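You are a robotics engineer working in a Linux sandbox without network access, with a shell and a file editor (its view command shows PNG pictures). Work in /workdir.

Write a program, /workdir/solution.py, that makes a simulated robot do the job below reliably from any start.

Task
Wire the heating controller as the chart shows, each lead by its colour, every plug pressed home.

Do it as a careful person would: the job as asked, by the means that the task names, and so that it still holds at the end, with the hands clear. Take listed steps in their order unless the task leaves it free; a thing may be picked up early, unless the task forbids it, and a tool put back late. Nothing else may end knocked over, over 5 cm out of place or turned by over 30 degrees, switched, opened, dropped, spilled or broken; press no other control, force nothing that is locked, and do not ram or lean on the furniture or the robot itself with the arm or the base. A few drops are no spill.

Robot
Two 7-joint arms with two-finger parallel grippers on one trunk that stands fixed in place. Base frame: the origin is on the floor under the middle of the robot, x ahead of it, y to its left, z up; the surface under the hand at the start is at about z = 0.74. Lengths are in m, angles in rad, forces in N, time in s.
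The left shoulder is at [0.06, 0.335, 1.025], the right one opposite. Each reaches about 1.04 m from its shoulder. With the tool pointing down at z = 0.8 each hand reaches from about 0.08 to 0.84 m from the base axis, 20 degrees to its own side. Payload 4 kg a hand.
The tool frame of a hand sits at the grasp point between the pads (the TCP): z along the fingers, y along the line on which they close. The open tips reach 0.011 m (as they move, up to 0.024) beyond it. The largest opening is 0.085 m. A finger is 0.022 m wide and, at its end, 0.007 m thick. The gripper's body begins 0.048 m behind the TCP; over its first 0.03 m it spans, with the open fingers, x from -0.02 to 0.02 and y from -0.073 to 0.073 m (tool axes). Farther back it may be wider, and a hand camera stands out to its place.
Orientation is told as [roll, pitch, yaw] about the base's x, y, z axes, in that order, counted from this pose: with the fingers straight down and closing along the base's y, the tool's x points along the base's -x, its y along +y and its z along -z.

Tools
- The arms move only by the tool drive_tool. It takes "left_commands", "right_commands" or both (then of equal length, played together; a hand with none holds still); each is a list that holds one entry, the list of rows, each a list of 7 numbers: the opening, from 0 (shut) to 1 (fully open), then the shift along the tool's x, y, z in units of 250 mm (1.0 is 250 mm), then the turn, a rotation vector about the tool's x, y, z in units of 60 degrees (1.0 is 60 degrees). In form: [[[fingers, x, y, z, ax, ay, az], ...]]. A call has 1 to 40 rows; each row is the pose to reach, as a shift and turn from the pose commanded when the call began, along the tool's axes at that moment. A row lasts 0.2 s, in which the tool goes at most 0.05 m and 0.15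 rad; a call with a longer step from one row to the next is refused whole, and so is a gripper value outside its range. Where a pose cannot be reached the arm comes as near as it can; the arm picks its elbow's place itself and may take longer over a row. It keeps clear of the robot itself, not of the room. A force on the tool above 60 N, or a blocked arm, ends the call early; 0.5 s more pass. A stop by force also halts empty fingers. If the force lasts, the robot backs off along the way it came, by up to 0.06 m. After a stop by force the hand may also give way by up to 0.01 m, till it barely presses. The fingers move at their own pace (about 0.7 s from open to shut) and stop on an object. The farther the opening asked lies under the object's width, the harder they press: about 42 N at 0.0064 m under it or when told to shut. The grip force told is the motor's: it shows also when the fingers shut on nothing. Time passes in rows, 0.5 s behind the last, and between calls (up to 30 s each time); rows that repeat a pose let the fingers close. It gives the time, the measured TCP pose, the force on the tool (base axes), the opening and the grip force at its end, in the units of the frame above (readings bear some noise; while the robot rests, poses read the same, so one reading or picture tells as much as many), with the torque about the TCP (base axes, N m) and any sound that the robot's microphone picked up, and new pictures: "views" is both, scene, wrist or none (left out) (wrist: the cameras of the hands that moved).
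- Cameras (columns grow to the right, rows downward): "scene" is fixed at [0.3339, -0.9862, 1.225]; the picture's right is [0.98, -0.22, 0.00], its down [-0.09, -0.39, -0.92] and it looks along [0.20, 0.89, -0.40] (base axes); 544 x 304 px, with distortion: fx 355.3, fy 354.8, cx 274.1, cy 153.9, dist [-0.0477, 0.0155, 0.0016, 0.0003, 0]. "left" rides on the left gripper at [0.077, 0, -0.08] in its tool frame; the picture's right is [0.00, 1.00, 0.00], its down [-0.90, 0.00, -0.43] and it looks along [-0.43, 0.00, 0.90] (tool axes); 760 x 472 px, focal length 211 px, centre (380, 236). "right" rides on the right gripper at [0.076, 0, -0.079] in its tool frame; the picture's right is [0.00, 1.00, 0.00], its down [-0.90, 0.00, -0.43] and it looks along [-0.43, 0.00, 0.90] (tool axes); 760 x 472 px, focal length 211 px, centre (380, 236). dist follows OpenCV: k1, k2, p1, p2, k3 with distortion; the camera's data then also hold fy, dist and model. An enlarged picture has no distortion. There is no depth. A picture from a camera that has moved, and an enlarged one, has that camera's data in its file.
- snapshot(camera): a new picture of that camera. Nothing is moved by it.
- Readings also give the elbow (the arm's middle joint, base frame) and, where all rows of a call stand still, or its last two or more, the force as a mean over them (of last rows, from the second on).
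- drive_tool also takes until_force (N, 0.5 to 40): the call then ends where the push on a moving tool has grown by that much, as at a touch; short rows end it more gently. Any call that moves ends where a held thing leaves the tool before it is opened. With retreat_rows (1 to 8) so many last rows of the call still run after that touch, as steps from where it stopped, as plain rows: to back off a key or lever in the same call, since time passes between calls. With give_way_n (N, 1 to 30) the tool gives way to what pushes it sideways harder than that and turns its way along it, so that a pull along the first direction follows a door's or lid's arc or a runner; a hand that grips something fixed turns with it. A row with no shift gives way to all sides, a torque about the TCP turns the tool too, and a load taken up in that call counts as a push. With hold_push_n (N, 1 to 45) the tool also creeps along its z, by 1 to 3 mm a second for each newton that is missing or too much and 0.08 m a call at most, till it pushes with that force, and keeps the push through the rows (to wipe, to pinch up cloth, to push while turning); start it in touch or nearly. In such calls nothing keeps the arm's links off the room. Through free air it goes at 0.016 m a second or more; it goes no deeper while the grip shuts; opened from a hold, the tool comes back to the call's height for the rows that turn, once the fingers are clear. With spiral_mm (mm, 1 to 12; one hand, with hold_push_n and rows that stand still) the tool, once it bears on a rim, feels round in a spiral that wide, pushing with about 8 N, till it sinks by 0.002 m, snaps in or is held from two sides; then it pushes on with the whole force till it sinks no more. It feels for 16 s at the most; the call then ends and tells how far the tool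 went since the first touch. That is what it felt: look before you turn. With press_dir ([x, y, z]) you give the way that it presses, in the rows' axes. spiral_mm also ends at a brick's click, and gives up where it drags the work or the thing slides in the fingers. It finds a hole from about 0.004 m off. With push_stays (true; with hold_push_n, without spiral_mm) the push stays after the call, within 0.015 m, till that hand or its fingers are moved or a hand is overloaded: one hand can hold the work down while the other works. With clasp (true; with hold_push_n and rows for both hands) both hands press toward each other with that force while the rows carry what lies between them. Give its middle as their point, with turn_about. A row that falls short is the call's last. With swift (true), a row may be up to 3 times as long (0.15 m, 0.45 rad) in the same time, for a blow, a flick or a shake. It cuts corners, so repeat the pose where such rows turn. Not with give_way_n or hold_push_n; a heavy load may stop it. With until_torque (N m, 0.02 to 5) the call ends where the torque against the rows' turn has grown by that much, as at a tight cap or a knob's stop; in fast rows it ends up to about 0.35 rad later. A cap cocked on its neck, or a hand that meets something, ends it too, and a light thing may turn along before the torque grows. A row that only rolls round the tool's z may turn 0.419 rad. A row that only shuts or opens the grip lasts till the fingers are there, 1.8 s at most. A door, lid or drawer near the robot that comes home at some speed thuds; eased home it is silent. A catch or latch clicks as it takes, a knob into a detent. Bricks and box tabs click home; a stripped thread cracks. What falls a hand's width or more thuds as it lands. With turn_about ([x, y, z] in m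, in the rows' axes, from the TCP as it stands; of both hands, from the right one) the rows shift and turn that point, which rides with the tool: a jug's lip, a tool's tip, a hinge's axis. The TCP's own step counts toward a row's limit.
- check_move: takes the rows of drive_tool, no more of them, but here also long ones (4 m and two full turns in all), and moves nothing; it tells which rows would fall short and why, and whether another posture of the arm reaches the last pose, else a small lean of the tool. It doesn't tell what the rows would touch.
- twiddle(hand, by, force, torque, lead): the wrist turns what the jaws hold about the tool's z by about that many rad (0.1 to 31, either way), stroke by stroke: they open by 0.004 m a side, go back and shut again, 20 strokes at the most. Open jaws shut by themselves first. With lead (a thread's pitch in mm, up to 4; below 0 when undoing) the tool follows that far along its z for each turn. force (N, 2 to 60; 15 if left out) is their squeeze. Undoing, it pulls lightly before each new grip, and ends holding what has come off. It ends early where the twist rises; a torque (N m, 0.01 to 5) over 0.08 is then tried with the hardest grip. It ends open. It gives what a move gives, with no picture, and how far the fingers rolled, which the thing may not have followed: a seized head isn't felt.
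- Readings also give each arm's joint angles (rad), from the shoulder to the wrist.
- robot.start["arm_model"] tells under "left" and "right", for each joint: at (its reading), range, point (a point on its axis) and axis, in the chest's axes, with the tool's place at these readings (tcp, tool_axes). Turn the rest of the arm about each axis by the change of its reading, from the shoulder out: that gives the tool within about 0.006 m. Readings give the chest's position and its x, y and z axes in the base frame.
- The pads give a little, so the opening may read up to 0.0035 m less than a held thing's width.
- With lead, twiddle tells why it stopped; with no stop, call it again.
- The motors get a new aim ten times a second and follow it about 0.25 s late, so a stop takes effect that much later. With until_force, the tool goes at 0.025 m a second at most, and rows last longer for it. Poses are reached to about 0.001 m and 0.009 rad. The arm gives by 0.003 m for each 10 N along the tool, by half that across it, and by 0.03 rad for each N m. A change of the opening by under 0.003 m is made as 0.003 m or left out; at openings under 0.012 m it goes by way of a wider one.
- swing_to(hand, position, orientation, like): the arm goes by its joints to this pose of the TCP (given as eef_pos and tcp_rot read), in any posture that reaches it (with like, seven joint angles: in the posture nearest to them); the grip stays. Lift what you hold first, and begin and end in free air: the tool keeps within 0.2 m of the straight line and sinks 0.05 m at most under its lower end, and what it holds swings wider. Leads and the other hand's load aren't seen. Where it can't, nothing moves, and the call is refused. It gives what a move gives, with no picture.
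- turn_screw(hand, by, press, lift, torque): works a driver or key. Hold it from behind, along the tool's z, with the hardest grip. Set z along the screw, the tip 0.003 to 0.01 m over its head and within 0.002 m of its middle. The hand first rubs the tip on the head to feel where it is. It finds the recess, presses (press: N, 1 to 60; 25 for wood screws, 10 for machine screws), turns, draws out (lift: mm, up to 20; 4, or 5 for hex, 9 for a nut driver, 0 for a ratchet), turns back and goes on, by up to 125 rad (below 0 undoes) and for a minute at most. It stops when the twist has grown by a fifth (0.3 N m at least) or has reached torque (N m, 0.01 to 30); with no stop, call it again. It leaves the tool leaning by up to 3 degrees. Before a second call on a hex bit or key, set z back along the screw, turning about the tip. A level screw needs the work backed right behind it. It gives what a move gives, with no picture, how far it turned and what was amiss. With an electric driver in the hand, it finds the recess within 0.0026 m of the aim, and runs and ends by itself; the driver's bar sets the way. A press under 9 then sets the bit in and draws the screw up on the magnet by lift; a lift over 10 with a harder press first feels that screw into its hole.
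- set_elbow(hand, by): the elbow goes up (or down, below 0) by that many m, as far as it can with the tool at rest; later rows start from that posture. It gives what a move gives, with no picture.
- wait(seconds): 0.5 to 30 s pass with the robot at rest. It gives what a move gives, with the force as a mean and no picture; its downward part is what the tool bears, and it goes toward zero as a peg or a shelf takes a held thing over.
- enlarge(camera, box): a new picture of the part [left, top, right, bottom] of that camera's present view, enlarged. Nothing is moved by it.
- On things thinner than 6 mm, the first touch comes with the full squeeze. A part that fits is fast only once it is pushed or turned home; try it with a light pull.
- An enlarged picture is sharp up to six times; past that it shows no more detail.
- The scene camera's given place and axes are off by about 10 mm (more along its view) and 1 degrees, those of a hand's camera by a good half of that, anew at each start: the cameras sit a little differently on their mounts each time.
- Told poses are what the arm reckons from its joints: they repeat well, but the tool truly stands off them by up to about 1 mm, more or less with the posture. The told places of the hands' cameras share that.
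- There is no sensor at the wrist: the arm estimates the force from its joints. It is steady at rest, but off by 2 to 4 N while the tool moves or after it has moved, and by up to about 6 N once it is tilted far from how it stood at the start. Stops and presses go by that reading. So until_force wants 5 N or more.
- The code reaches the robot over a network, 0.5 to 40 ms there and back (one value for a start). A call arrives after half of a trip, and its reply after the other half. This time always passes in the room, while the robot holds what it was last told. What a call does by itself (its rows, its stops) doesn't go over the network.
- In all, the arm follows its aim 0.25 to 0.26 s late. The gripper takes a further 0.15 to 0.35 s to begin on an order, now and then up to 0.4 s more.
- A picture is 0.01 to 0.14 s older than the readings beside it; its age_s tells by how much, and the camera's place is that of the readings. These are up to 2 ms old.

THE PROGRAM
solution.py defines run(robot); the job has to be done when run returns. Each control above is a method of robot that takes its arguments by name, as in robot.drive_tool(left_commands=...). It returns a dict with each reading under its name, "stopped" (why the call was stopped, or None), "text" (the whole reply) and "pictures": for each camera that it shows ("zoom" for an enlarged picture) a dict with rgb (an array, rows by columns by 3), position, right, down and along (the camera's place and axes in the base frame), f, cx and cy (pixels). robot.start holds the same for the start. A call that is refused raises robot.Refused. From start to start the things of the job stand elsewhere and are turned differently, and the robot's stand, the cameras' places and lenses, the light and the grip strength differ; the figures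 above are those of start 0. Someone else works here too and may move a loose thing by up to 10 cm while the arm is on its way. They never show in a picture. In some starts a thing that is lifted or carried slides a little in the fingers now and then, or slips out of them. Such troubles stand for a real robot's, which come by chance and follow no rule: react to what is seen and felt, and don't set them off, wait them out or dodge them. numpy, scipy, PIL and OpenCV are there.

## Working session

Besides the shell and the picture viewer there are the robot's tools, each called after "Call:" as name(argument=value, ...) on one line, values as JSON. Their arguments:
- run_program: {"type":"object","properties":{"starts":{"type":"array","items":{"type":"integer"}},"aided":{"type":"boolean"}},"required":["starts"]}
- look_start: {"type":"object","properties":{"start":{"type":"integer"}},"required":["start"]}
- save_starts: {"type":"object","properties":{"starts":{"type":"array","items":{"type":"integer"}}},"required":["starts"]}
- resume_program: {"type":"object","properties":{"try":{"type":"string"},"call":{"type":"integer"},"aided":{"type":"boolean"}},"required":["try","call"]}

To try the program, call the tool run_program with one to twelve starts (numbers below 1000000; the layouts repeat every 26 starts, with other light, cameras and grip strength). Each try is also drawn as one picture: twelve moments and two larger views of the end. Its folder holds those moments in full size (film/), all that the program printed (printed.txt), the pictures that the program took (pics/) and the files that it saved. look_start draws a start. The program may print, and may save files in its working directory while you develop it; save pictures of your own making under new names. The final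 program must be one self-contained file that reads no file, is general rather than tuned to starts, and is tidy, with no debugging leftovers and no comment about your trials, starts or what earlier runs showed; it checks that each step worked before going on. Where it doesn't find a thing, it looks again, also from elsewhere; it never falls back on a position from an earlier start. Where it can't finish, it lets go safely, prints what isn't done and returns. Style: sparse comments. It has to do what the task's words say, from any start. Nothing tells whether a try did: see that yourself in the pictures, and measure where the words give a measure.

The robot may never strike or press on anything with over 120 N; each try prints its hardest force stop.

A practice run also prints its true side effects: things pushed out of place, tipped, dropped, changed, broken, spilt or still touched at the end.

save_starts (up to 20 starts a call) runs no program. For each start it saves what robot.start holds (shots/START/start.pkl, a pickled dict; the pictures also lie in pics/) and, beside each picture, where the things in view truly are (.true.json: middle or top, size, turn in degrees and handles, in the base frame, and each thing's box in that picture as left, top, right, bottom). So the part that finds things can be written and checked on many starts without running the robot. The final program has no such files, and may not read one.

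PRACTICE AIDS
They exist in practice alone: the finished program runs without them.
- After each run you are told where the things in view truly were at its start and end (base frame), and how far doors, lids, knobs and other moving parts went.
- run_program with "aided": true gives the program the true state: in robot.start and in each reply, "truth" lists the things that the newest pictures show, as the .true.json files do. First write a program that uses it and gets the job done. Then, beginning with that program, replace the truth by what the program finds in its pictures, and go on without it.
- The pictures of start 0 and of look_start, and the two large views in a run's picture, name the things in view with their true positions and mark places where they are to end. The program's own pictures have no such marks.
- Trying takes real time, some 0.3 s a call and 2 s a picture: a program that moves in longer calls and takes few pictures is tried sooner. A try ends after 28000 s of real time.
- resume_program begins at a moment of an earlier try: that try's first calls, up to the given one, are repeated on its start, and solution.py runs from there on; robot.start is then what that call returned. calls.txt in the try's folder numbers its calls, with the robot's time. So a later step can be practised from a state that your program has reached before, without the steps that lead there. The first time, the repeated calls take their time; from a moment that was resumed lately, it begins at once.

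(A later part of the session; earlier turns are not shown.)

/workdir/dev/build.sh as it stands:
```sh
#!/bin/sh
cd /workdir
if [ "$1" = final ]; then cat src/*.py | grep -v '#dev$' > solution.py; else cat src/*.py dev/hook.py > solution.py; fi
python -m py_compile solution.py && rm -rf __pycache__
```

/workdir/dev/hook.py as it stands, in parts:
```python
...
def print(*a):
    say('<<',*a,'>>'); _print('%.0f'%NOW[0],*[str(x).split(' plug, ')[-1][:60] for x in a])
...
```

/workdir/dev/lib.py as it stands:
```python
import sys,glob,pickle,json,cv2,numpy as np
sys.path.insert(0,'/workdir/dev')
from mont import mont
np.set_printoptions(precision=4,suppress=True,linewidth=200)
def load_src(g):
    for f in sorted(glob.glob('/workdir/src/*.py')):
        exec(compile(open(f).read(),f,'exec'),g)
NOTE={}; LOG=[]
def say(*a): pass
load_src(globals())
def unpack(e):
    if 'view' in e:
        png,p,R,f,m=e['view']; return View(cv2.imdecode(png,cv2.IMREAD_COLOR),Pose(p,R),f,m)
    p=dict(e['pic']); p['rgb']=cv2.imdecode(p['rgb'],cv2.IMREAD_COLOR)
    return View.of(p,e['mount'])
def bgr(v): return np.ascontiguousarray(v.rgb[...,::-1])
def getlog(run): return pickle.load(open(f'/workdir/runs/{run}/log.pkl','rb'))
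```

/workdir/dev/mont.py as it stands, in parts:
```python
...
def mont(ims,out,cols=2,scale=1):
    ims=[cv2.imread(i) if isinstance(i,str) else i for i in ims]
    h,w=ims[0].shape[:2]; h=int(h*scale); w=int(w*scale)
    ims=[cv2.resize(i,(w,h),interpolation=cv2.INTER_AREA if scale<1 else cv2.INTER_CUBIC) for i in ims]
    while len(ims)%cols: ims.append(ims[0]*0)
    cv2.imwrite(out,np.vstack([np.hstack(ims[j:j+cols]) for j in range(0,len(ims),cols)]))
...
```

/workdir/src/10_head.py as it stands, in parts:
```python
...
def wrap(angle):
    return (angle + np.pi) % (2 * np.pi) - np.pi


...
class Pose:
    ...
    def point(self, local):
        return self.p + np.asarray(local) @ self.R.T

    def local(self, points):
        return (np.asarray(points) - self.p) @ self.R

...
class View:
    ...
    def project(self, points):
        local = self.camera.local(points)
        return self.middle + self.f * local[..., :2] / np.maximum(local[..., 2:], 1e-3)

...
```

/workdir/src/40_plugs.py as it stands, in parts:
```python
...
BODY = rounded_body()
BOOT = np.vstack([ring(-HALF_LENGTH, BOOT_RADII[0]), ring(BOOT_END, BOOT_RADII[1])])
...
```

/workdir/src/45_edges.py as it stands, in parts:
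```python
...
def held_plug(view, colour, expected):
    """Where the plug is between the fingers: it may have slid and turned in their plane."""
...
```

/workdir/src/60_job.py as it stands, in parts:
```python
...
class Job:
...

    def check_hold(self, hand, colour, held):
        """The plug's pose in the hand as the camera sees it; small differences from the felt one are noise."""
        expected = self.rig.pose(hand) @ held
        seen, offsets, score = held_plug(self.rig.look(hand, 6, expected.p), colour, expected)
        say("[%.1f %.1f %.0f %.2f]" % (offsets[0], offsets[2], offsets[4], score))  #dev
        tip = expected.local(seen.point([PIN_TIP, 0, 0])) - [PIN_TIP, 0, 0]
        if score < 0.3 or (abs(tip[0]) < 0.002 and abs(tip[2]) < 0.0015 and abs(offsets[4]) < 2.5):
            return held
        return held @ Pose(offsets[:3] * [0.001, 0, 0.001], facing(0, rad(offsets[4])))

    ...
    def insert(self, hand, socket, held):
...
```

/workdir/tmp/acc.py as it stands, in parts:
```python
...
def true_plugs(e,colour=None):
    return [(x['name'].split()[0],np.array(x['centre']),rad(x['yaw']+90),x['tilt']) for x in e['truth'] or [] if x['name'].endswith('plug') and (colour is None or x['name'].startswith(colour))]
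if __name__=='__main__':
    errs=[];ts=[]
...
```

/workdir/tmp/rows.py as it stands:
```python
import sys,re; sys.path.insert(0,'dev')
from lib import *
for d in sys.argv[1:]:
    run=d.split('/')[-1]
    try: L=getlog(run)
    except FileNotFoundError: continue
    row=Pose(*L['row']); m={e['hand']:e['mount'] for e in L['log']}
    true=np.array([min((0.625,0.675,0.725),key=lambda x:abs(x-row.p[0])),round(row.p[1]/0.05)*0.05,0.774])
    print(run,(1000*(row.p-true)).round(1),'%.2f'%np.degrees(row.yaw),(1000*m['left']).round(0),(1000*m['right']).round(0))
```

View /workdir/tmp/a.png

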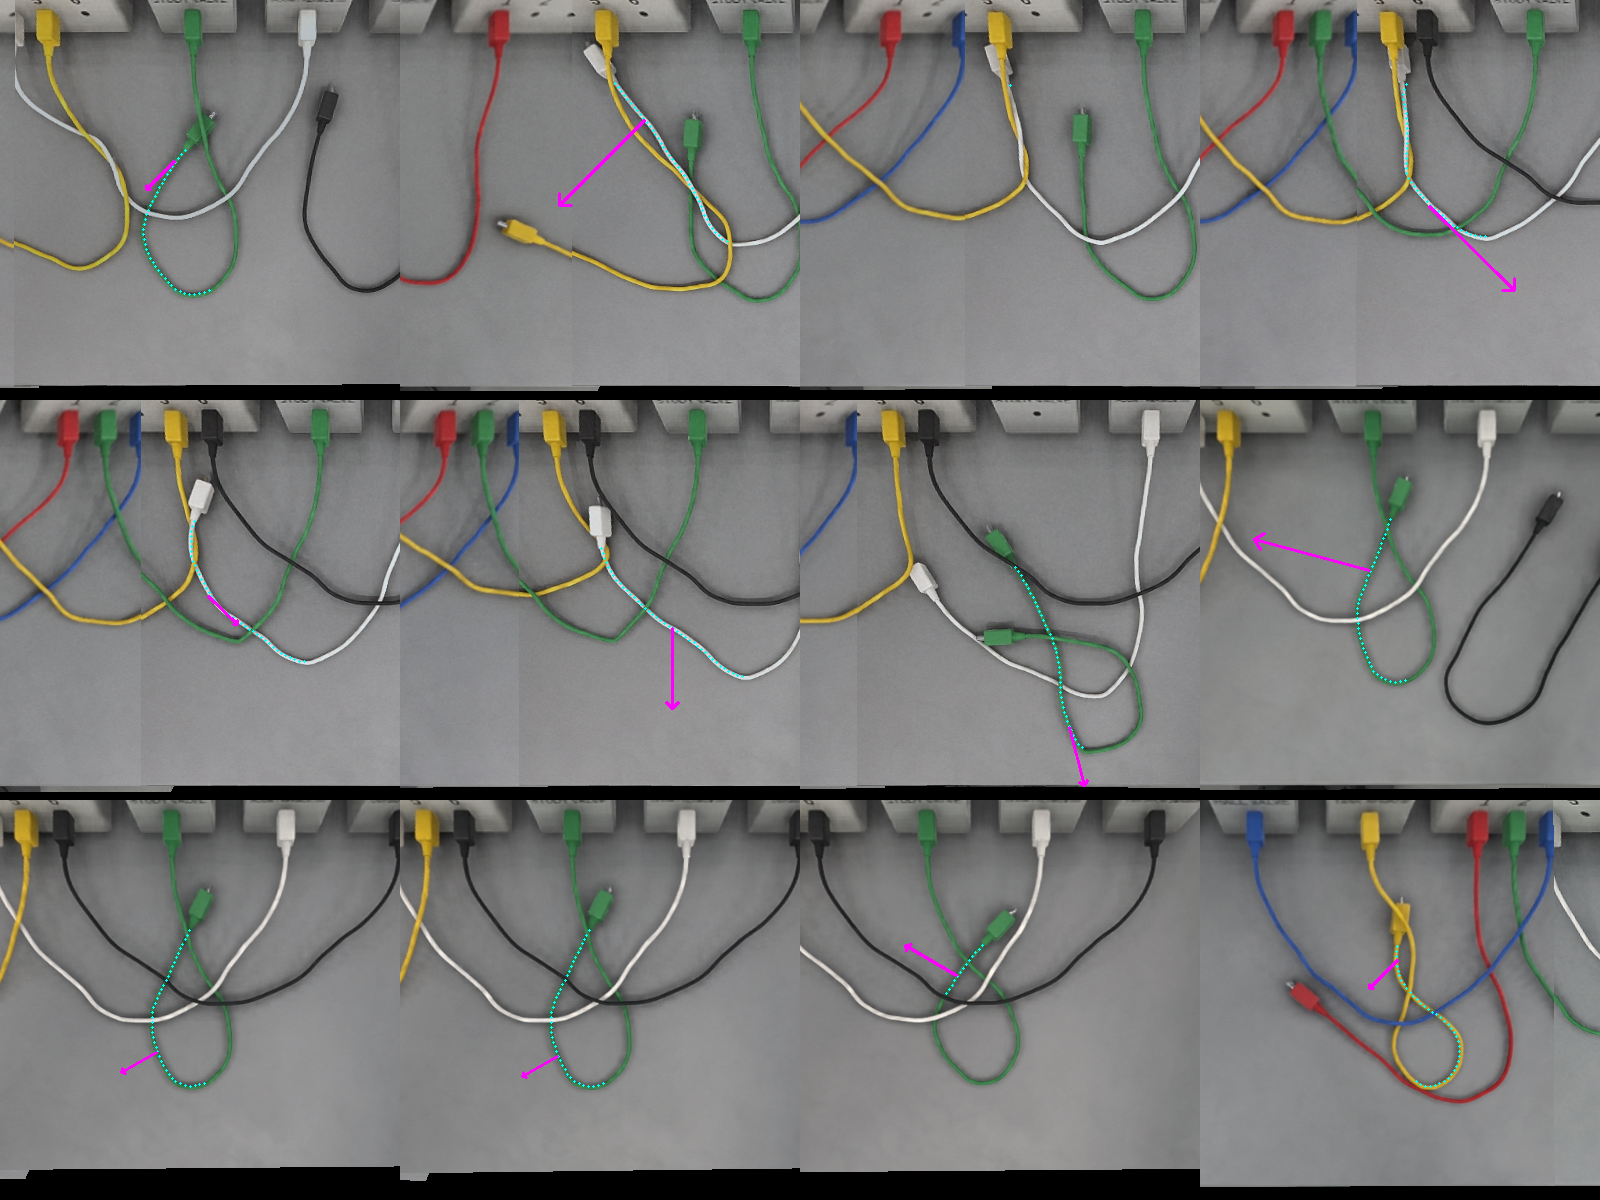

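```bash
cd /workdir && python tmp/rows.py runs/016* | cut -c1-40; dev/build.sh; cat runs/016*/detail.txt | grep -o "F \[[^]]*\]" | tr '\n' ' '; grep -h "slipped" runs/016_start7/detail.txt | cut -c1-200
```

```text
016_start0 [0.4 0.3 0.2] -0.03 [ 3.  4. 
016_start10 [-0.8  0.8 -0.9] 0.04 [-0.  
016_start11 [-0.7 -0.  -0.1] 0.00 [ 2.  
016_start12 [-0.9  0.2  0.1] 0.04 [  1. 
016_start13 [-0.6 -1.  -0.1] -0.17 [-5. 
016_start5 [-0.2 -0.5 -0.9] -0.03 [ 2. -
016_start7 [-0.7  0.3  0.1] 0.07 [-0. -1
016_start8 [ 0.1  1.1 -0.1] 0.15 [-8. -1
279 port 2 (2.5/4.4) r 15 a0 c5 w15.2 << green plug, port 2: the plug slipped out of the fingers >> << heard ['thud'] >> 
```

Call:
run_program(starts=[14,15,16,17,18,19,20,21,22,23,24,25], aided=true)

```text
start 14: the program ran to its end; ended at 438 s after 313 calls; force stops 0; side effects: none; picture: runs/017_start14/film.png
truly, at the start (base frame, m): red lead middle [0.499, 0.143, 0.743]; red lead plug middle [0.633, 0.172, 0.747], turned -95.0 degrees; red lead plug middle [0.627, 0.092, 0.747], turned -95.0 degrees; blue lead middle [0.38, 0.3, 0.743]; blue lead plug middle [0.516, 0.316, 0.747], turned -100.0 degrees; blue lead plug middle [0.502, 0.237, 0.747], turned -100.0 degrees; yellow lead middle [0.404, 0.0, 0.743]; yellow lead plug middle [0.541, 0.005, 0.747], turned -105.0 degrees; yellow lead plug middle [0.521, -0.072, 0.747], turned -105.0 degrees; green lead middle [0.391, -0.337, 0.743]; green lead plug middle [0.522, -0.298, 0.747], turned -90.0 degrees; green lead plug middle [0.522, -0.378, 0.747], turned -90.0 degrees; white lead middle [0.48, -0.141, 0.743]; white lead plug middle [0.601, -0.062, 0.747], turned -87.0 degrees; white lead plug middle [0.606, -0.142, 0.747], turned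 -87.0 degrees; black lead middle [0.448, -0.494, 0.743]
truly, at the end (base frame, m): red lead middle [0.556, 0.139, 0.755]; red lead plug middle [0.661, 0.295, 0.774], turned -90.0 degrees; red lead plug middle [0.661, -0.015, 0.774], turned -90.0 degrees; blue lead middle [0.547, 0.054, 0.757]; blue lead plug middle [0.661, 0.19, 0.774], turned -90.0 degrees; blue lead plug middle [0.661, -0.083, 0.774], turned -90.0 degrees; yellow lead middle [0.541, -0.032, 0.755]; yellow lead plug middle [0.661, 0.085, 0.774], turned -90.0 degrees; yellow lead plug middle [0.661, -0.151, 0.774], turned -90.0 degrees; green lead middle [0.541, -0.171, 0.755]; green lead plug middle [0.661, -0.049, 0.774], turned -90.0 degrees; green lead plug middle [0.661, -0.285, 0.774], turned -90.0 degrees; white lead middle [0.549, -0.265, 0.754]; white lead plug middle [0.661, -0.117, 0.774], turned -90.0 degrees; white lead plug middle [0.661, -0.39, 0.774], turned -90.0 degrees; black lead middle [0.555, -0.34, 0.758]
283 port 3: the fingers met something beside the plug
283 tug stopped [-2.  0. -2.] [-0.006 -0.001  0.01 ]
398 All twelve plugs are home.

start 15: the program ran to its end; ended at 409 s after 290 calls; force stops 0; side effects: none; picture: runs/017_start15/film.png
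truly, at the start (base frame, m): red lead middle [0.423, 0.215, 0.743]; red lead plug middle [0.539, 0.288, 0.747], turned -75.0 degrees; red lead plug middle [0.56, 0.21, 0.747], turned -75.0 degrees; blue lead middle [0.509, 0.486, 0.743]; blue lead plug middle [0.647, 0.482, 0.747], turned -109.0 degrees; blue lead plug middle [0.621, 0.406, 0.747], turned -109.0 degrees; yellow lead middle [0.533, 0.195, 0.743]; yellow lead plug middle [0.661, 0.244, 0.747], turned -86.0 degrees; yellow lead plug middle [0.666, 0.164, 0.747], turned -86.0 degrees; green lead middle [0.548, -0.237, 0.743]; green lead plug middle [0.632, -0.128, 0.747], turned -61.0 degrees; green lead plug middle [0.671, -0.199, 0.747], turned -61.0 degrees; white lead middle [0.471, 0.053, 0.743]; white lead plug middle [0.606, 0.031, 0.747], turned -116.0 degrees; white lead plug middle [0.571, -0.041, 0.747], turned -116.0 degrees; black lead middle [0.467, -0.271, 0.743]
truly, at the end (base frame, m): red lead middle [0.606, 0.286, 0.755]; red lead plug middle [0.711, 0.445, 0.774], turned -90.0 degrees; red lead plug middle [0.711, 0.135, 0.774], turned -90.0 degrees; blue lead middle [0.634, 0.199, 0.765]; blue lead plug middle [0.711, 0.34, 0.774], turned -89.0 degrees; blue lead plug middle [0.711, 0.067, 0.774], turned -90.0 degrees; yellow lead middle [0.591, 0.116, 0.755]; yellow lead plug middle [0.711, 0.235, 0.774], turned -90.0 degrees; yellow lead plug middle [0.711, -0.001, 0.774], turned -90.0 degrees; green lead middle [0.597, -0.038, 0.757]; green lead plug middle [0.711, 0.101, 0.774], turned -89.0 degrees; green lead plug middle [0.711, -0.135, 0.774], turned -90.0 degrees; white lead middle [0.6, -0.09, 0.757]; white lead plug middle [0.711, 0.033, 0.774], turned -90.0 degrees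; white lead plug middle [0.711, -0.24, 0.774], turned -90.0 degrees; black lead middle [0.605, -0.189, 0.755]
371 All twelve plugs are home.

start 16: the program ran to its end; ended at 482 s after 349 calls; force stops 0; side effects: none; picture: runs/017_start16/film.png
truly, at the start (base frame, m): red lead middle [0.369, 0.166, 0.743]; red lead plug middle [0.503, 0.195, 0.747], turned -95.0 degrees; red lead plug middle [0.497, 0.116, 0.747], turned -95.0 degrees; blue lead middle [0.364, 0.309, 0.743]; blue lead plug middle [0.501, 0.31, 0.747], turned -106.0 degrees; blue lead plug middle [0.478, 0.234, 0.747], turned -106.0 degrees; yellow lead middle [0.413, -0.053, 0.743]; yellow lead plug middle [0.547, -0.022, 0.747], turned -94.0 degrees; yellow lead plug middle [0.542, -0.101, 0.747], turned -94.0 degrees; green lead middle [0.427, -0.266, 0.744]; green lead plug middle [0.565, -0.258, 0.747], turned -99.0 degrees; green lead plug middle [0.543, -0.336, 0.747], turned -101.0 degrees; white lead middle [0.422, -0.251, 0.743]; white lead plug middle [0.545, -0.22, 0.747], turned -94.0 degrees; white lead plug middle [0.56, -0.299, 0.747], turned -99.0 degrees; black lead middle [0.36, -0.372, 0.743]
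truly, at the end (base frame, m): red lead middle [0.506, 0.138, 0.756]; red lead plug middle [0.611, 0.295, 0.774], turned -90.0 degrees; red lead plug middle [0.611, -0.015, 0.774], turned -90.0 degrees; blue lead middle [0.497, 0.056, 0.756]; blue lead plug middle [0.611, 0.19, 0.774], turned -90.0 degrees; blue lead plug middle [0.611, -0.083, 0.774], turned -90.0 degrees; yellow lead middle [0.491, -0.035, 0.754]; yellow lead plug middle [0.611, 0.085, 0.774], turned -90.0 degrees; yellow lead plug middle [0.611, -0.151, 0.774], turned -90.0 degrees; green lead middle [0.491, -0.166, 0.755]; green lead plug middle [0.611, -0.049, 0.774], turned -90.0 degrees; green lead plug middle [0.611, -0.285, 0.774], turned -90.0 degrees; white lead middle [0.497, -0.248, 0.755]; white lead plug middle [0.611, -0.117, 0.774], turned -90.0 degrees; white lead plug middle [0.611, -0.39, 0.774], turned -91.0 degrees; black lead middle [0.505, -0.34, 0.757]
68 heating pump: the plug is under a cord
306 study valve: the plug is under a cord
335 port 3: the plug is under a cord
444 All twelve plugs are home.

start 17: the program ran to its end; ended at 543 s after 393 calls; force stops 0; side effects: none; picture: runs/017_start17/film.png
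truly, at the start (base frame, m): red lead middle [0.394, 0.204, 0.743]; red lead plug middle [0.505, 0.283, 0.747], turned -72.0 degrees; red lead plug middle [0.531, 0.207, 0.747], turned -75.0 degrees; blue lead middle [0.473, 0.437, 0.743]; blue lead plug middle [0.61, 0.44, 0.747], turned -106.0 degrees; blue lead plug middle [0.588, 0.363, 0.747], turned -106.0 degrees; yellow lead middle [0.501, 0.205, 0.744]; yellow lead plug middle [0.633, 0.243, 0.747], turned -91.0 degrees; yellow lead plug middle [0.632, 0.163, 0.747], turned -91.0 degrees; green lead middle [0.458, -0.178, 0.743]; green lead plug middle [0.584, -0.124, 0.747], turned -84.0 degrees; green lead plug middle [0.593, -0.203, 0.747], turned -84.0 degrees; white lead middle [0.477, 0.099, 0.743]; white lead plug middle [0.616, 0.114, 0.747], turned -101.0 degrees; white lead plug middle [0.596, 0.036, 0.747], turned -104.0 degrees; black lead middle [0.332, -0.346, 0.741]
truly, at the end (base frame, m): red lead middle [0.557, 0.285, 0.755]; red lead plug middle [0.661, 0.445, 0.775], turned -90.0 degrees; red lead plug middle [0.661, 0.135, 0.774], turned -90.0 degrees; blue lead middle [0.547, 0.205, 0.757]; blue lead plug middle [0.661, 0.34, 0.774], turned -90.0 degrees; blue lead plug middle [0.661, 0.067, 0.774], turned -90.0 degrees; yellow lead middle [0.543, 0.118, 0.754]; yellow lead plug middle [0.661, 0.235, 0.774], turned -90.0 degrees; yellow lead plug middle [0.661, -0.001, 0.774], turned -90.0 degrees; green lead middle [0.546, -0.038, 0.756]; green lead plug middle [0.661, 0.101, 0.774], turned -90.0 degrees; green lead plug middle [0.661, -0.135, 0.774], turned -90.0 degrees; white lead middle [0.55, -0.089, 0.757]; white lead plug middle [0.661, 0.033, 0.774], turned -90.0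 degrees; white lead plug middle [0.661, -0.24, 0.774], turned -90.0 degrees; black lead middle [0.555, -0.19, 0.757]
155 port 2: the plug is under a cord
181 port 1: the plug does not go into its socket
355 heating pump: the plug is under a cord
504 All twelve plugs are home.

start 18: the program ran to its end; ended at 432 s after 315 calls; force stops 0; side effects: none; picture: runs/017_start18/film.png
truly, at the start (base frame, m): red lead middle [0.41, 0.072, 0.743]; red lead plug middle [0.54, 0.116, 0.747], turned -89.0 degrees; red lead plug middle [0.542, 0.036, 0.747], turned -89.0 degrees; blue lead middle [0.346, 0.288, 0.743]; blue lead plug middle [0.483, 0.275, 0.747], turned -112.0 degrees; blue lead plug middle [0.452, 0.201, 0.747], turned -112.0 degrees; yellow lead middle [0.376, -0.177, 0.744]; yellow lead plug middle [0.511, -0.148, 0.747], turned -95.0 degrees; yellow lead plug middle [0.504, -0.228, 0.747], turned -95.0 degrees; green lead middle [0.413, -0.392, 0.743]; green lead plug middle [0.534, -0.32, 0.747], turned -74.0 degrees; green lead plug middle [0.547, -0.399, 0.747], turned -78.0 degrees; white lead middle [0.449, -0.213, 0.743]; white lead plug middle [0.581, -0.177, 0.747], turned -91.0 degrees; white lead plug middle [0.58, -0.257, 0.747], turned -91.0 degrees; black lead middle [0.351, -0.516, 0.743]
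truly, at the end (base frame, m): red lead middle [0.506, 0.089, 0.755]; red lead plug middle [0.611, 0.245, 0.774], turned -90.0 degrees; red lead plug middle [0.611, -0.065, 0.774], turned -90.0 degrees; blue lead middle [0.497, 0.004, 0.757]; blue lead plug middle [0.611, 0.14, 0.774], turned -90.0 degrees; blue lead plug middle [0.611, -0.133, 0.774], turned -90.0 degrees; yellow lead middle [0.491, -0.085, 0.754]; yellow lead plug middle [0.611, 0.035, 0.774], turned -90.0 degrees; yellow lead plug middle [0.611, -0.201, 0.774], turned -90.0 degrees; green lead middle [0.491, -0.221, 0.755]; green lead plug middle [0.611, -0.099, 0.774], turned -90.0 degrees; green lead plug middle [0.611, -0.335, 0.774], turned -90.0 degrees; white lead middle [0.498, -0.3, 0.754]; white lead plug middle [0.611, -0.167, 0.774], turned -90.0 degrees; white lead plug middle [0.611, -0.44, 0.774], turned -90.0 degrees; black lead middle [0.505, -0.39, 0.756]
371 again {'port 5': 1.0}
371 All twelve plugs are home.

start 19: the program ran to its end; ended at 526 s after 380 calls; force stops 0; side effects: none; picture: runs/017_start19/film.png
truly, at the start (base frame, m): red lead middle [0.443, 0.081, 0.743]; red lead plug middle [0.537, 0.18, 0.747], turned -61.0 degrees; red lead plug middle [0.576, 0.11, 0.748], turned -61.0 degrees; blue lead middle [0.515, 0.264, 0.743]; blue lead plug middle [0.652, 0.258, 0.747], turned -109.0 degrees; blue lead plug middle [0.626, 0.183, 0.747], turned -109.0 degrees; yellow lead middle [0.511, 0.044, 0.744]; yellow lead plug middle [0.647, 0.067, 0.747], turned -98.0 degrees; yellow lead plug middle [0.636, -0.012, 0.747], turned -98.0 degrees; green lead middle [0.443, -0.206, 0.744]; green lead plug middle [0.563, -0.131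, 0.747], turned -74.0 degrees; green lead plug middle [0.576, -0.21, 0.747], turned -72.0 degrees; white lead middle [0.516, -0.13, 0.743]; white lead plug middle [0.67, -0.122, 0.747], turned -104.0 degrees; white lead plug middle [0.615, -0.192, 0.747], turned -88.0 degrees; black lead middle [0.41, -0.325, 0.743]
truly, at the end (base frame, m): red lead middle [0.606, 0.191, 0.758]; red lead plug middle [0.711, 0.345, 0.774], turned -89.0 degrees; red lead plug middle [0.711, 0.035, 0.774], turned -90.0 degrees; blue lead middle [0.609, 0.085, 0.768]; blue lead plug middle [0.711, 0.24, 0.774], turned -90.0 degrees; blue lead plug middle [0.71, -0.032, 0.774], turned -92.0 degrees; yellow lead middle [0.592, 0.023, 0.754]; yellow lead plug middle [0.71, 0.135, 0.773], turned -91.0 degrees; yellow lead plug middle [0.711, -0.101, 0.774], turned -90.0 degrees; green lead middle [0.591, -0.123, 0.754]; green lead plug middle [0.71, 0.0, 0.774], turned -88.0 degrees; green lead plug middle [0.711, -0.235, 0.774], turned -90.0 degrees; white lead middle [0.597, -0.202, 0.754]; white lead plug middle [0.711, -0.067, 0.774], turned -89.0 degrees; white lead plug middle [0.711, -0.34, 0.774], turned -90.0 degrees; black lead middle [0.605, -0.29, 0.757]
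193 port 1: the plug is under a cord
193 tug stopped [ 2. -1.  1.] [-0.008 -0.006  0.011]
364 port 1: the plug is under a cord
421 again {'port 1': 0.0, 'hall valve': 1.2}
488 All twelve plugs are home.

start 20: the program ran to its end; ended at 642 s after 455 calls; force stops 0; side effects: none; picture: runs/017_start20/film.png
truly, at the start (base frame, m): red lead middle [0.421, 0.074, 0.743]; red lead plug middle [0.539, 0.143, 0.747], turned -77.0 degrees; red lead plug middle [0.558, 0.065, 0.747], turned -77.0 degrees; blue lead middle [0.509, 0.244, 0.743]; blue lead plug middle [0.614, 0.332, 0.747], turned -67.0 degrees; blue lead plug middle [0.645, 0.258, 0.747], turned -67.0 degrees; yellow lead middle [0.442, -0.151, 0.744]; yellow lead plug middle [0.57, -0.104, 0.747], turned -84.0 degrees; yellow lead plug middle [0.577, -0.182, 0.747], turned -88.0 degrees; green lead middle [0.442, -0.276, 0.744]; green lead plug middle [0.579, -0.267, 0.747], turned -103.0 degrees; green lead plug middle [0.561, -0.345, 0.748], turned -102.0 degrees; white lead middle [0.541, -0.109, 0.743]; white lead plug middle [0.654, -0.038, 0.747], turned -75.0 degrees; white lead plug middle [0.678, -0.103, 0.747], turned -72.0 degrees; black lead middle [0.502, -0.372, 0.743]
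truly, at the end (base frame, m): red lead middle [0.606, 0.139, 0.754]; red lead plug middle [0.711, 0.295, 0.774], turned -90.0 degrees; red lead plug middle [0.711, -0.015, 0.774], turned -90.0 degrees; blue lead middle [0.597, 0.054, 0.755]; blue lead plug middle [0.711, 0.19, 0.774], turned -90.0 degrees; blue lead plug middle [0.711, -0.083, 0.774], turned -90.0 degrees; yellow lead middle [0.632, -0.079, 0.764]; yellow lead plug middle [0.71, -0.152, 0.774], turned -89.0 degrees; yellow lead plug middle [0.711, 0.085, 0.774], turned -90.0 degrees; green lead middle [0.601, -0.196, 0.754]; green lead plug middle [0.71, -0.05, 0.774], turned -88.0 degrees; green lead plug middle [0.711, -0.285, 0.774], turned -90.0 degrees; white lead middle [0.602, -0.269, 0.755]; white lead plug middle [0.711, -0.117, 0.774], turned -90.0 degrees; white lead plug middle [0.711, -0.39, 0.774], turned -90.0 degrees; black lead middle [0.621, -0.311, 0.76]
226 tank sensor: the plug is under a cord
226 heard ['pop,', 'thud']
226 again {'port 5': 0.0}
335 outdoor sensor: the plug is under a cord
451 outdoor sensor: the plug is under a cord
451 tug stopped [3. 1. 0.] [-0.049 -0.03   0.01 ]
478 heard ['pop', 'snap']
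478 again {'port 4': 0.0, 'room thermostat': 1.6}
576 again {'port 6': 1.2}
576 All twelve plugs are home.

start 21: the program ran to its end; ended at 439 s after 308 calls; force stops 0; side effects: none; picture: runs/017_start21/film.png
truly, at the start (base frame, m): red lead middle [0.502, 0.202, 0.743]; red lead plug middle [0.639, 0.194, 0.747], turned -110.0 degrees; red lead plug middle [0.611, 0.119, 0.747], turned -109.0 degrees; blue lead middle [0.452, 0.242, 0.744]; blue lead plug middle [0.58, 0.27, 0.747], turned -94.0 degrees; blue lead plug middle [0.586, 0.192, 0.747], turned -100.0 degrees; yellow lead middle [0.497, -0.019, 0.743]; yellow lead plug middle [0.622, 0.038, 0.747], turned -83.0 degrees; yellow lead plug middle [0.632, -0.042, 0.747], turned -83.0 degrees; green lead middle [0.527, -0.343, 0.743]; green lead plug middle [0.641, -0.267, 0.747], turned -72.0 degrees; green lead plug middle [0.665, -0.344, 0.747], turned -72.0 degrees; white lead middle [0.529, -0.149, 0.743]; white lead plug middle [0.65, -0.084, 0.747], turned -78.0 degrees; white lead plug middle [0.666, -0.162, 0.747], turned -78.0 degrees; black lead middle [0.509, -0.454, 0.743]
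truly, at the end (base frame, m): red lead middle [0.605, 0.14, 0.757]; red lead plug middle [0.711, 0.295, 0.774], turned -90.0 degrees; red lead plug middle [0.711, -0.015, 0.774], turned -90.0 degrees; blue lead middle [0.597, 0.056, 0.757]; blue lead plug middle [0.711, 0.19, 0.774], turned -90.0 degrees; blue lead plug middle [0.711, -0.083, 0.774], turned -90.0 degrees; yellow lead middle [0.591, -0.033, 0.755]; yellow lead plug middle [0.711, 0.085, 0.774], turned -90.0 degrees; yellow lead plug middle [0.711, -0.151, 0.774], turned -90.0 degrees; green lead middle [0.609, -0.199, 0.758]; green lead plug middle [0.711, -0.049, 0.774], turned -89.0 degrees; green lead plug middle [0.711, -0.285, 0.774], turned -90.0 degrees; white lead middle [0.597, -0.255, 0.756]; white lead plug middle [0.711, -0.117, 0.774], turned -90.0 degrees; white lead plug middle [0.711, -0.39, 0.774], turned -90.0 degrees; black lead middle [0.615, -0.318, 0.759]
316 study valve: the plug is under a cord
399 All twelve plugs are home.

start 22: the program ran to its end; ended at 419 s after 308 calls; force stops 0; side effects: none; picture: runs/017_start22/film.png
truly, at the start (base frame, m): red lead middle [0.464, 0.22, 0.744]; red lead plug middle [0.603, 0.241, 0.747], turned -98.0 degrees; red lead plug middle [0.585, 0.163, 0.747], turned -102.0 degrees; blue lead middle [0.42, 0.321, 0.743]; blue lead plug middle [0.517, 0.416, 0.747], turned -60.0 degrees; blue lead plug middle [0.556, 0.347, 0.747], turned -63.0 degrees; yellow lead middle [0.464, -0.024, 0.744]; yellow lead plug middle [0.599, 0.006, 0.747], turned -95.0 degrees; yellow lead plug middle [0.591, -0.074, 0.747], turned -95.0 degrees; green lead middle [0.382, -0.195, 0.743]; green lead plug middle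 [0.518, -0.179, 0.747], turned -100.0 degrees; green lead plug middle [0.504, -0.258, 0.747], turned -100.0 degrees; white lead middle [0.408, -0.064, 0.743]; white lead plug middle [0.542, -0.036, 0.747], turned -95.0 degrees; white lead plug middle [0.535, -0.116, 0.747], turned -95.0 degrees; black lead middle [0.406, -0.446, 0.743]
truly, at the end (base frame, m): red lead middle [0.559, 0.23, 0.753]; red lead plug middle [0.661, 0.395, 0.774], turned -90.0 degrees; red lead plug middle [0.661, 0.085, 0.774], turned -90.0 degrees; blue lead middle [0.591, 0.142, 0.765]; blue lead plug middle [0.661, 0.289, 0.774], turned -89.0 degrees; blue lead plug middle [0.661, 0.017, 0.774], turned -91.0 degrees; yellow lead middle [0.541, 0.071, 0.755]; yellow lead plug middle [0.661, 0.185, 0.774], turned -90.0 degrees; yellow lead plug middle [0.661, -0.051, 0.774], turned -90.0 degrees; green lead middle [0.546, -0.087, 0.756]; green lead plug middle [0.661, 0.051, 0.774], turned -90.0 degrees; green lead plug middle [0.661, -0.185, 0.774], turned -90.0 degrees; white lead middle [0.55, -0.138, 0.757]; white lead plug middle [0.661, -0.017, 0.774], turned -90.0 degrees; white lead plug middle [0.661, -0.29, 0.774], turned -90.0 degrees; black lead middle [0.555, -0.24, 0.757]
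218 heating pump: the plug is under a cord
383 All twelve plugs are home.

start 23: the program ran to its end; ended at 490 s after 345 calls; force stops 0; side effects: none; picture: runs/017_start23/film.png
truly, at the start (base frame, m): red lead middle [0.496, 0.105, 0.743]; red lead plug middle [0.625, 0.151, 0.747], turned -87.0 degrees; red lead plug middle [0.628, 0.071, 0.747], turned -87.0 degrees; blue lead middle [0.414, 0.276, 0.743]; blue lead plug middle [0.538, 0.336, 0.747], turned -81.0 degrees; blue lead plug middle [0.55, 0.257, 0.747], turned -81.0 degrees; yellow lead middle [0.451, -0.032, 0.743]; yellow lead plug middle [0.58, -0.001, 0.747], turned -88.0 degrees; yellow lead plug middle [0.584, -0.08, 0.747], turned -88.0 degrees; green lead middle [0.469, -0.325, 0.743]; green lead plug middle [0.592, -0.265, 0.747], turned -81.0 degrees; green lead plug middle [0.605, -0.344, 0.747], turned -81.0 degrees; white lead middle [0.41, -0.177, 0.743]; white lead plug middle [0.519, -0.093, 0.747], turned -69.0 degrees; white lead plug middle [0.547, -0.168, 0.747], turned -69.0 degrees; black lead middle [0.388, -0.493, 0.743]
truly, at the end (base frame, m): red lead middle [0.558, 0.133, 0.754]; red lead plug middle [0.661, 0.295, 0.774], turned -90.0 degrees; red lead plug middle [0.661, -0.015, 0.774], turned -90.0 degrees; blue lead middle [0.593, 0.041, 0.766]; blue lead plug middle [0.661, 0.19, 0.774], turned -89.0 degrees; blue lead plug middle [0.661, -0.083, 0.774], turned -90.0 degrees; yellow lead middle [0.541, -0.031, 0.755]; yellow lead plug middle [0.661, 0.085, 0.774], turned -90.0 degrees; yellow lead plug middle [0.661, -0.151, 0.774], turned -90.0 degrees; green lead middle [0.56, -0.202, 0.758]; green lead plug middle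 [0.661, -0.05, 0.774], turned -88.0 degrees; green lead plug middle [0.661, -0.285, 0.774], turned -90.0 degrees; white lead middle [0.548, -0.254, 0.754]; white lead plug middle [0.661, -0.117, 0.774], turned -90.0 degrees; white lead plug middle [0.661, -0.39, 0.774], turned -90.0 degrees; black lead middle [0.566, -0.316, 0.76]
100 port 4: the plug sits too askew in the fingers
286 tank sensor: the plug is under a cord
428 heating pump: the plug is under a cord
453 All twelve plugs are home.

start 24: the program ran to its end; ended at 401 s after 290 calls; force stops 0; side effects: none; picture: runs/017_start24/film.png
truly, at the start (base frame, m): red lead middle [0.496, 0.196, 0.743]; red lead plug middle [0.629, 0.232, 0.747], turned -92.0 degrees; red lead plug middle [0.626, 0.152, 0.747], turned -92.0 degrees; blue lead middle [0.35, 0.253, 0.742]; blue lead plug middle [0.487, 0.262, 0.747], turned -103.0 degrees; blue lead plug middle [0.468, 0.184, 0.748], turned -103.0 degrees; yellow lead middle [0.487, 0.033, 0.743]; yellow lead plug middle [0.61, 0.093, 0.747], turned -81.0 degrees; yellow lead plug middle [0.622, 0.014, 0.747], turned -81.0 degrees; green lead middle [0.484, -0.347, 0.743]; green lead plug middle [0.586, -0.27, 0.747], turned -59.0 degrees; green lead plug middle [0.627, -0.338, 0.747], turned -59.0 degrees; white lead middle [0.459, -0.139, 0.743]; white lead plug middle [0.574, -0.065, 0.747], turned -74.0 degrees; white lead plug middle [0.596, -0.142, 0.747], turned -74.0 degrees; black lead middle [0.393, -0.438, 0.743]
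truly, at the end (base frame, m): red lead middle [0.556, 0.189, 0.756]; red lead plug middle [0.661, 0.345, 0.774], turned -90.0 degrees; red lead plug middle [0.661, 0.035, 0.774], turned -90.0 degrees; blue lead middle [0.547, 0.101, 0.756]; blue lead plug middle [0.661, 0.24, 0.774], turned -90.0 degrees; blue lead plug middle [0.661, -0.033, 0.774], turned -90.0 degrees; yellow lead middle [0.541, 0.014, 0.754]; yellow lead plug middle [0.661, 0.135, 0.774], turned -90.0 degrees; yellow lead plug middle [0.66, -0.101, 0.773], turned -90.0 degrees; green lead middle [0.541, -0.111, 0.755]; green lead plug middle [0.661, 0.001, 0.774], turned -90.0 degrees; green lead plug middle [0.661, -0.235, 0.774], turned -90.0 degrees; white lead middle [0.548, -0.2, 0.754]; white lead plug middle [0.661, -0.067, 0.773], turned -90.0 degrees; white lead plug middle [0.661, -0.34, 0.774], turned -90.0 degrees; black lead middle [0.555, -0.29, 0.755]
363 All twelve plugs are home.

start 25: the program ran to its end; ended at 405 s after 290 calls; force stops 0; side effects: none; picture: runs/017_start25/film.png
truly, at the start (base frame, m): red lead middle [0.384, 0.146, 0.743]; red lead plug middle [0.519, 0.127, 0.747], turned -115.0 degrees; red lead plug middle [0.485, 0.054, 0.747], turned -115.0 degrees; blue lead middle [0.395, 0.307, 0.743]; blue lead plug middle [0.532, 0.302, 0.747], turned -109.0 degrees; blue lead plug middle [0.506, 0.226, 0.747], turned -109.0 degrees; yellow lead middle [0.4, -0.133, 0.743]; yellow lead plug middle [0.517, -0.061, 0.747], turned -75.0 degrees; yellow lead plug middle [0.537, -0.139, 0.747], turned -75.0 degrees; green lead middle [0.329, -0.319, 0.744]; green lead plug middle [0.464, -0.289, 0.748], turned -93.0 degrees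; green lead plug middle [0.455, -0.372, 0.747], turned -93.0 degrees; white lead middle [0.409, -0.299, 0.743]; white lead plug middle [0.503, -0.201, 0.747], turned -61.0 degrees; white lead plug middle [0.544, -0.27, 0.747], turned -61.0 degrees; black lead middle [0.305, -0.474, 0.742]
truly, at the end (base frame, m): red lead middle [0.505, 0.09, 0.756]; red lead plug middle [0.611, 0.245, 0.774], turned -90.0 degrees; red lead plug middle [0.611, -0.065, 0.774], turned -90.0 degrees; blue lead middle [0.538, -0.002, 0.762]; blue lead plug middle [0.611, 0.14, 0.774], turned -90.0 degrees; blue lead plug middle [0.611, -0.133, 0.774], turned -89.0 degrees; yellow lead middle [0.491, -0.085, 0.754]; yellow lead plug middle [0.611, 0.035, 0.774], turned -90.0 degrees; yellow lead plug middle [0.611, -0.201, 0.774], turned -90.0 degrees; green lead middle [0.491, -0.223, 0.756]; green lead plug middle [0.611, -0.099, 0.774], turned -90.0 degrees; green lead plug middle [0.611, -0.335, 0.774], turned -90.0 degrees; white lead middle [0.497, -0.303, 0.755]; white lead plug middle [0.611, -0.168, 0.774], turned -88.0 degrees; white lead plug middle [0.611, -0.44, 0.774], turned -90.0 degrees; black lead middle [0.505, -0.39, 0.757]
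368 All twelve plugs are home.
```

```bash
cd /workdir; f(){ sed -e 's/ plug, [a-z 0-9]*:/:/g' runs/$1/detail.txt | grep -A$3 -E "$2" | cut -c1-$4; }; f 017_start17 "does not go" 0 700; f 017_start23 askew 0 500; echo; f 017_start19 "^(364|39.|421|4[5-9].|inspect)" 0 330; echo; f 017_start20 "pop" 0 260; cat runs/017*/detail.txt | grep -o "F \[[^]]*\]" | tr '\n' ' '
```

```text
181 port 1 (1.2/3.4) l 15 a0 c5 w16.0 [0.5 6.1 -1 0.35] 10.4/19N - [0.5 0.3 3 0.38] 9.6/19N - [0.4 0.2 1 0.44] 12.8/24N - [0.2 0.1 5 0.43] 7.8/14N - [0.2 -0.1 -0 0.42] 12.5/22N - [-0.0 -0.3 -0 0.42] 8.0/18N - << red: the plug does not go into its socket >> 
100 port 4 (0.3/6.5) r 15 a0 c2 w14.9 [-1.1 -0.5 17 0.61] << white: the plug sits too askew in the fingers >> 

364 port 1 (2.7/2.9) l 15 << red: the plug is under a cord >> tug [-0.095  0.041] [-0.116  0.031] w2.4 
393 port 3 (0.1/1.0) l 15 a0 c2 w15.2 [0.2 -0.1 -0 0.54] 5.3/11N -0.1/24N snap 
421 port 1 (1.3/1.3) l 15 a0 c5 w15.2 [0.1 7.9 -26 0.29] F [-10.   5.   3.] 7.2/16N -1.8/18N - 
inspect hve -1.2/0.52 hmp 0.7/0.55 oor 0.2/0.72 rat 0.1/0.58 p 1 -1.2/0.11 p 2 -0.0/0.44 p 3 -0.5/0.49 p 4 0.2/0.58 p 5 0.2/0.47 p 6 0.3/0.71 sve 0.2/0.49 tor -0.1/0.50 << again {'port 1': 0.0, 'hall valve': 1.2} >> 1.6/3N -0.6/22N - 
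488 port 1 (0.4/0.4) l 25 a0 c2 w14.8 [0.2 0.2 1 0.51] 5.1/11N -0.4/22N snap 
inspect hve 0.6/0.49 hmp 0.6/0.54 oor 0.4/0.70 rat 0.2/0.57 p 1 0.3/0.49 p 2 0.1/0.44 p 3 -0.4/0.50 p 4 0.3/0.58 p 5 0.3/0.47 p 6 0.4/0.70 sve 0.3/0.49 tor -0.1/0.50 << All twelve plugs are home. >> 

226 tank se (5.2/7.6) r 15 << yellow: the plug is under a cord >> tug [-0.143  0.051] [-0.116  0.031] w3.0 << heard ['pop,', 'thud'] >> 
--
478 outdoor (2.2/6.5) r 15 a0 c5 w15.2 [-0.0 0.1 1 0.74] 6.0/11N 0.8/24N snap << heard ['pop', 'snap'] >> 
F [-10.   5.   3.] 
```

```bash
cd /workdir && cat > tmp/ih2.py <<'EOF'
import sys; sys.path.insert(0,'tmp')
from rep import *
from acc import true_plugs
def show(run,e):
    v=unpack(e); im=bgr(v).copy(); c=e['note']['colour']; tool=Pose(*e['tool']); exp=tool@Pose(*e['note']['held'])
    seen,off,sc=held_plug(v,c,exp)
    for P,col in((exp,(0,255,255)),(seen,(255,0,255))):
        for part in (BODY,BOOT): cv2.polylines(im,[cv2.convexHull(v.project(P.point(part)).astype(np.int32))],True,col,1)
    tp=true_plugs(e,c); s=''
    if tp:
        t=min(tp,key=lambda t:np.linalg.norm(t[1]-exp.p)); s='%s y%.0f t%d'%((1000*exp.local(t[1])).round(1),np.degrees(wrap(t[2]-exp.yaw)),t[3])
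    print(run,round(e['time']),c,off.round(1),'%.2f'%sc,'true',s)
    cv2.putText(im,'%s %.0f'%(run[4:],e['time']),(5,460),0,0.8,(255,255,255),2); return im
if __name__=='__main__':
    ims=[]
    for a in sys.argv[1:]:
        run,t=a.split(':'); L=getlog(run)
        e=min([e for e in L['log'] if e['by']=='check_hold'],key=lambda e:abs(e['time']-float(t))); ims.append(show(run,e))
    mont(ims,'tmp/a.png',min(3,len(ims)),0.7)
EOF
python tmp/ih2.py 017_start17:{190,208,240} 017_start23:{105,126,135}
```

```text
017_start17 199 red [ 0.5  0.9  6.1 -0.4 -0.9] 0.35 true [ 6.  -0.5  1.6] y-2 t92
017_start17 206 red [0.4 0.7 7.1 0.  0.1] 0.36 true [5.9 0.3 2.1] y-0 t99
017_start17 234 red [-0.2  0.7  7.9  0.   0.5] 0.39 true [5.2 0.2 2.8] y-0 t95
017_start23 119 white [-1.1 -0.7 -0.5 -0.  16.8] 0.61 true [-0.2 -0.5 -2.1] y-2 t109
017_start23 119 white [-1.1 -0.7 -0.5 -0.  16.8] 0.61 true [-0.2 -0.5 -2.1] y-2 t109
017_start23 119 white [-1.1 -0.7 -0.5 -0.  16.8] 0.61 true [-0.2 -0.5 -2.1] y-2 t109
```

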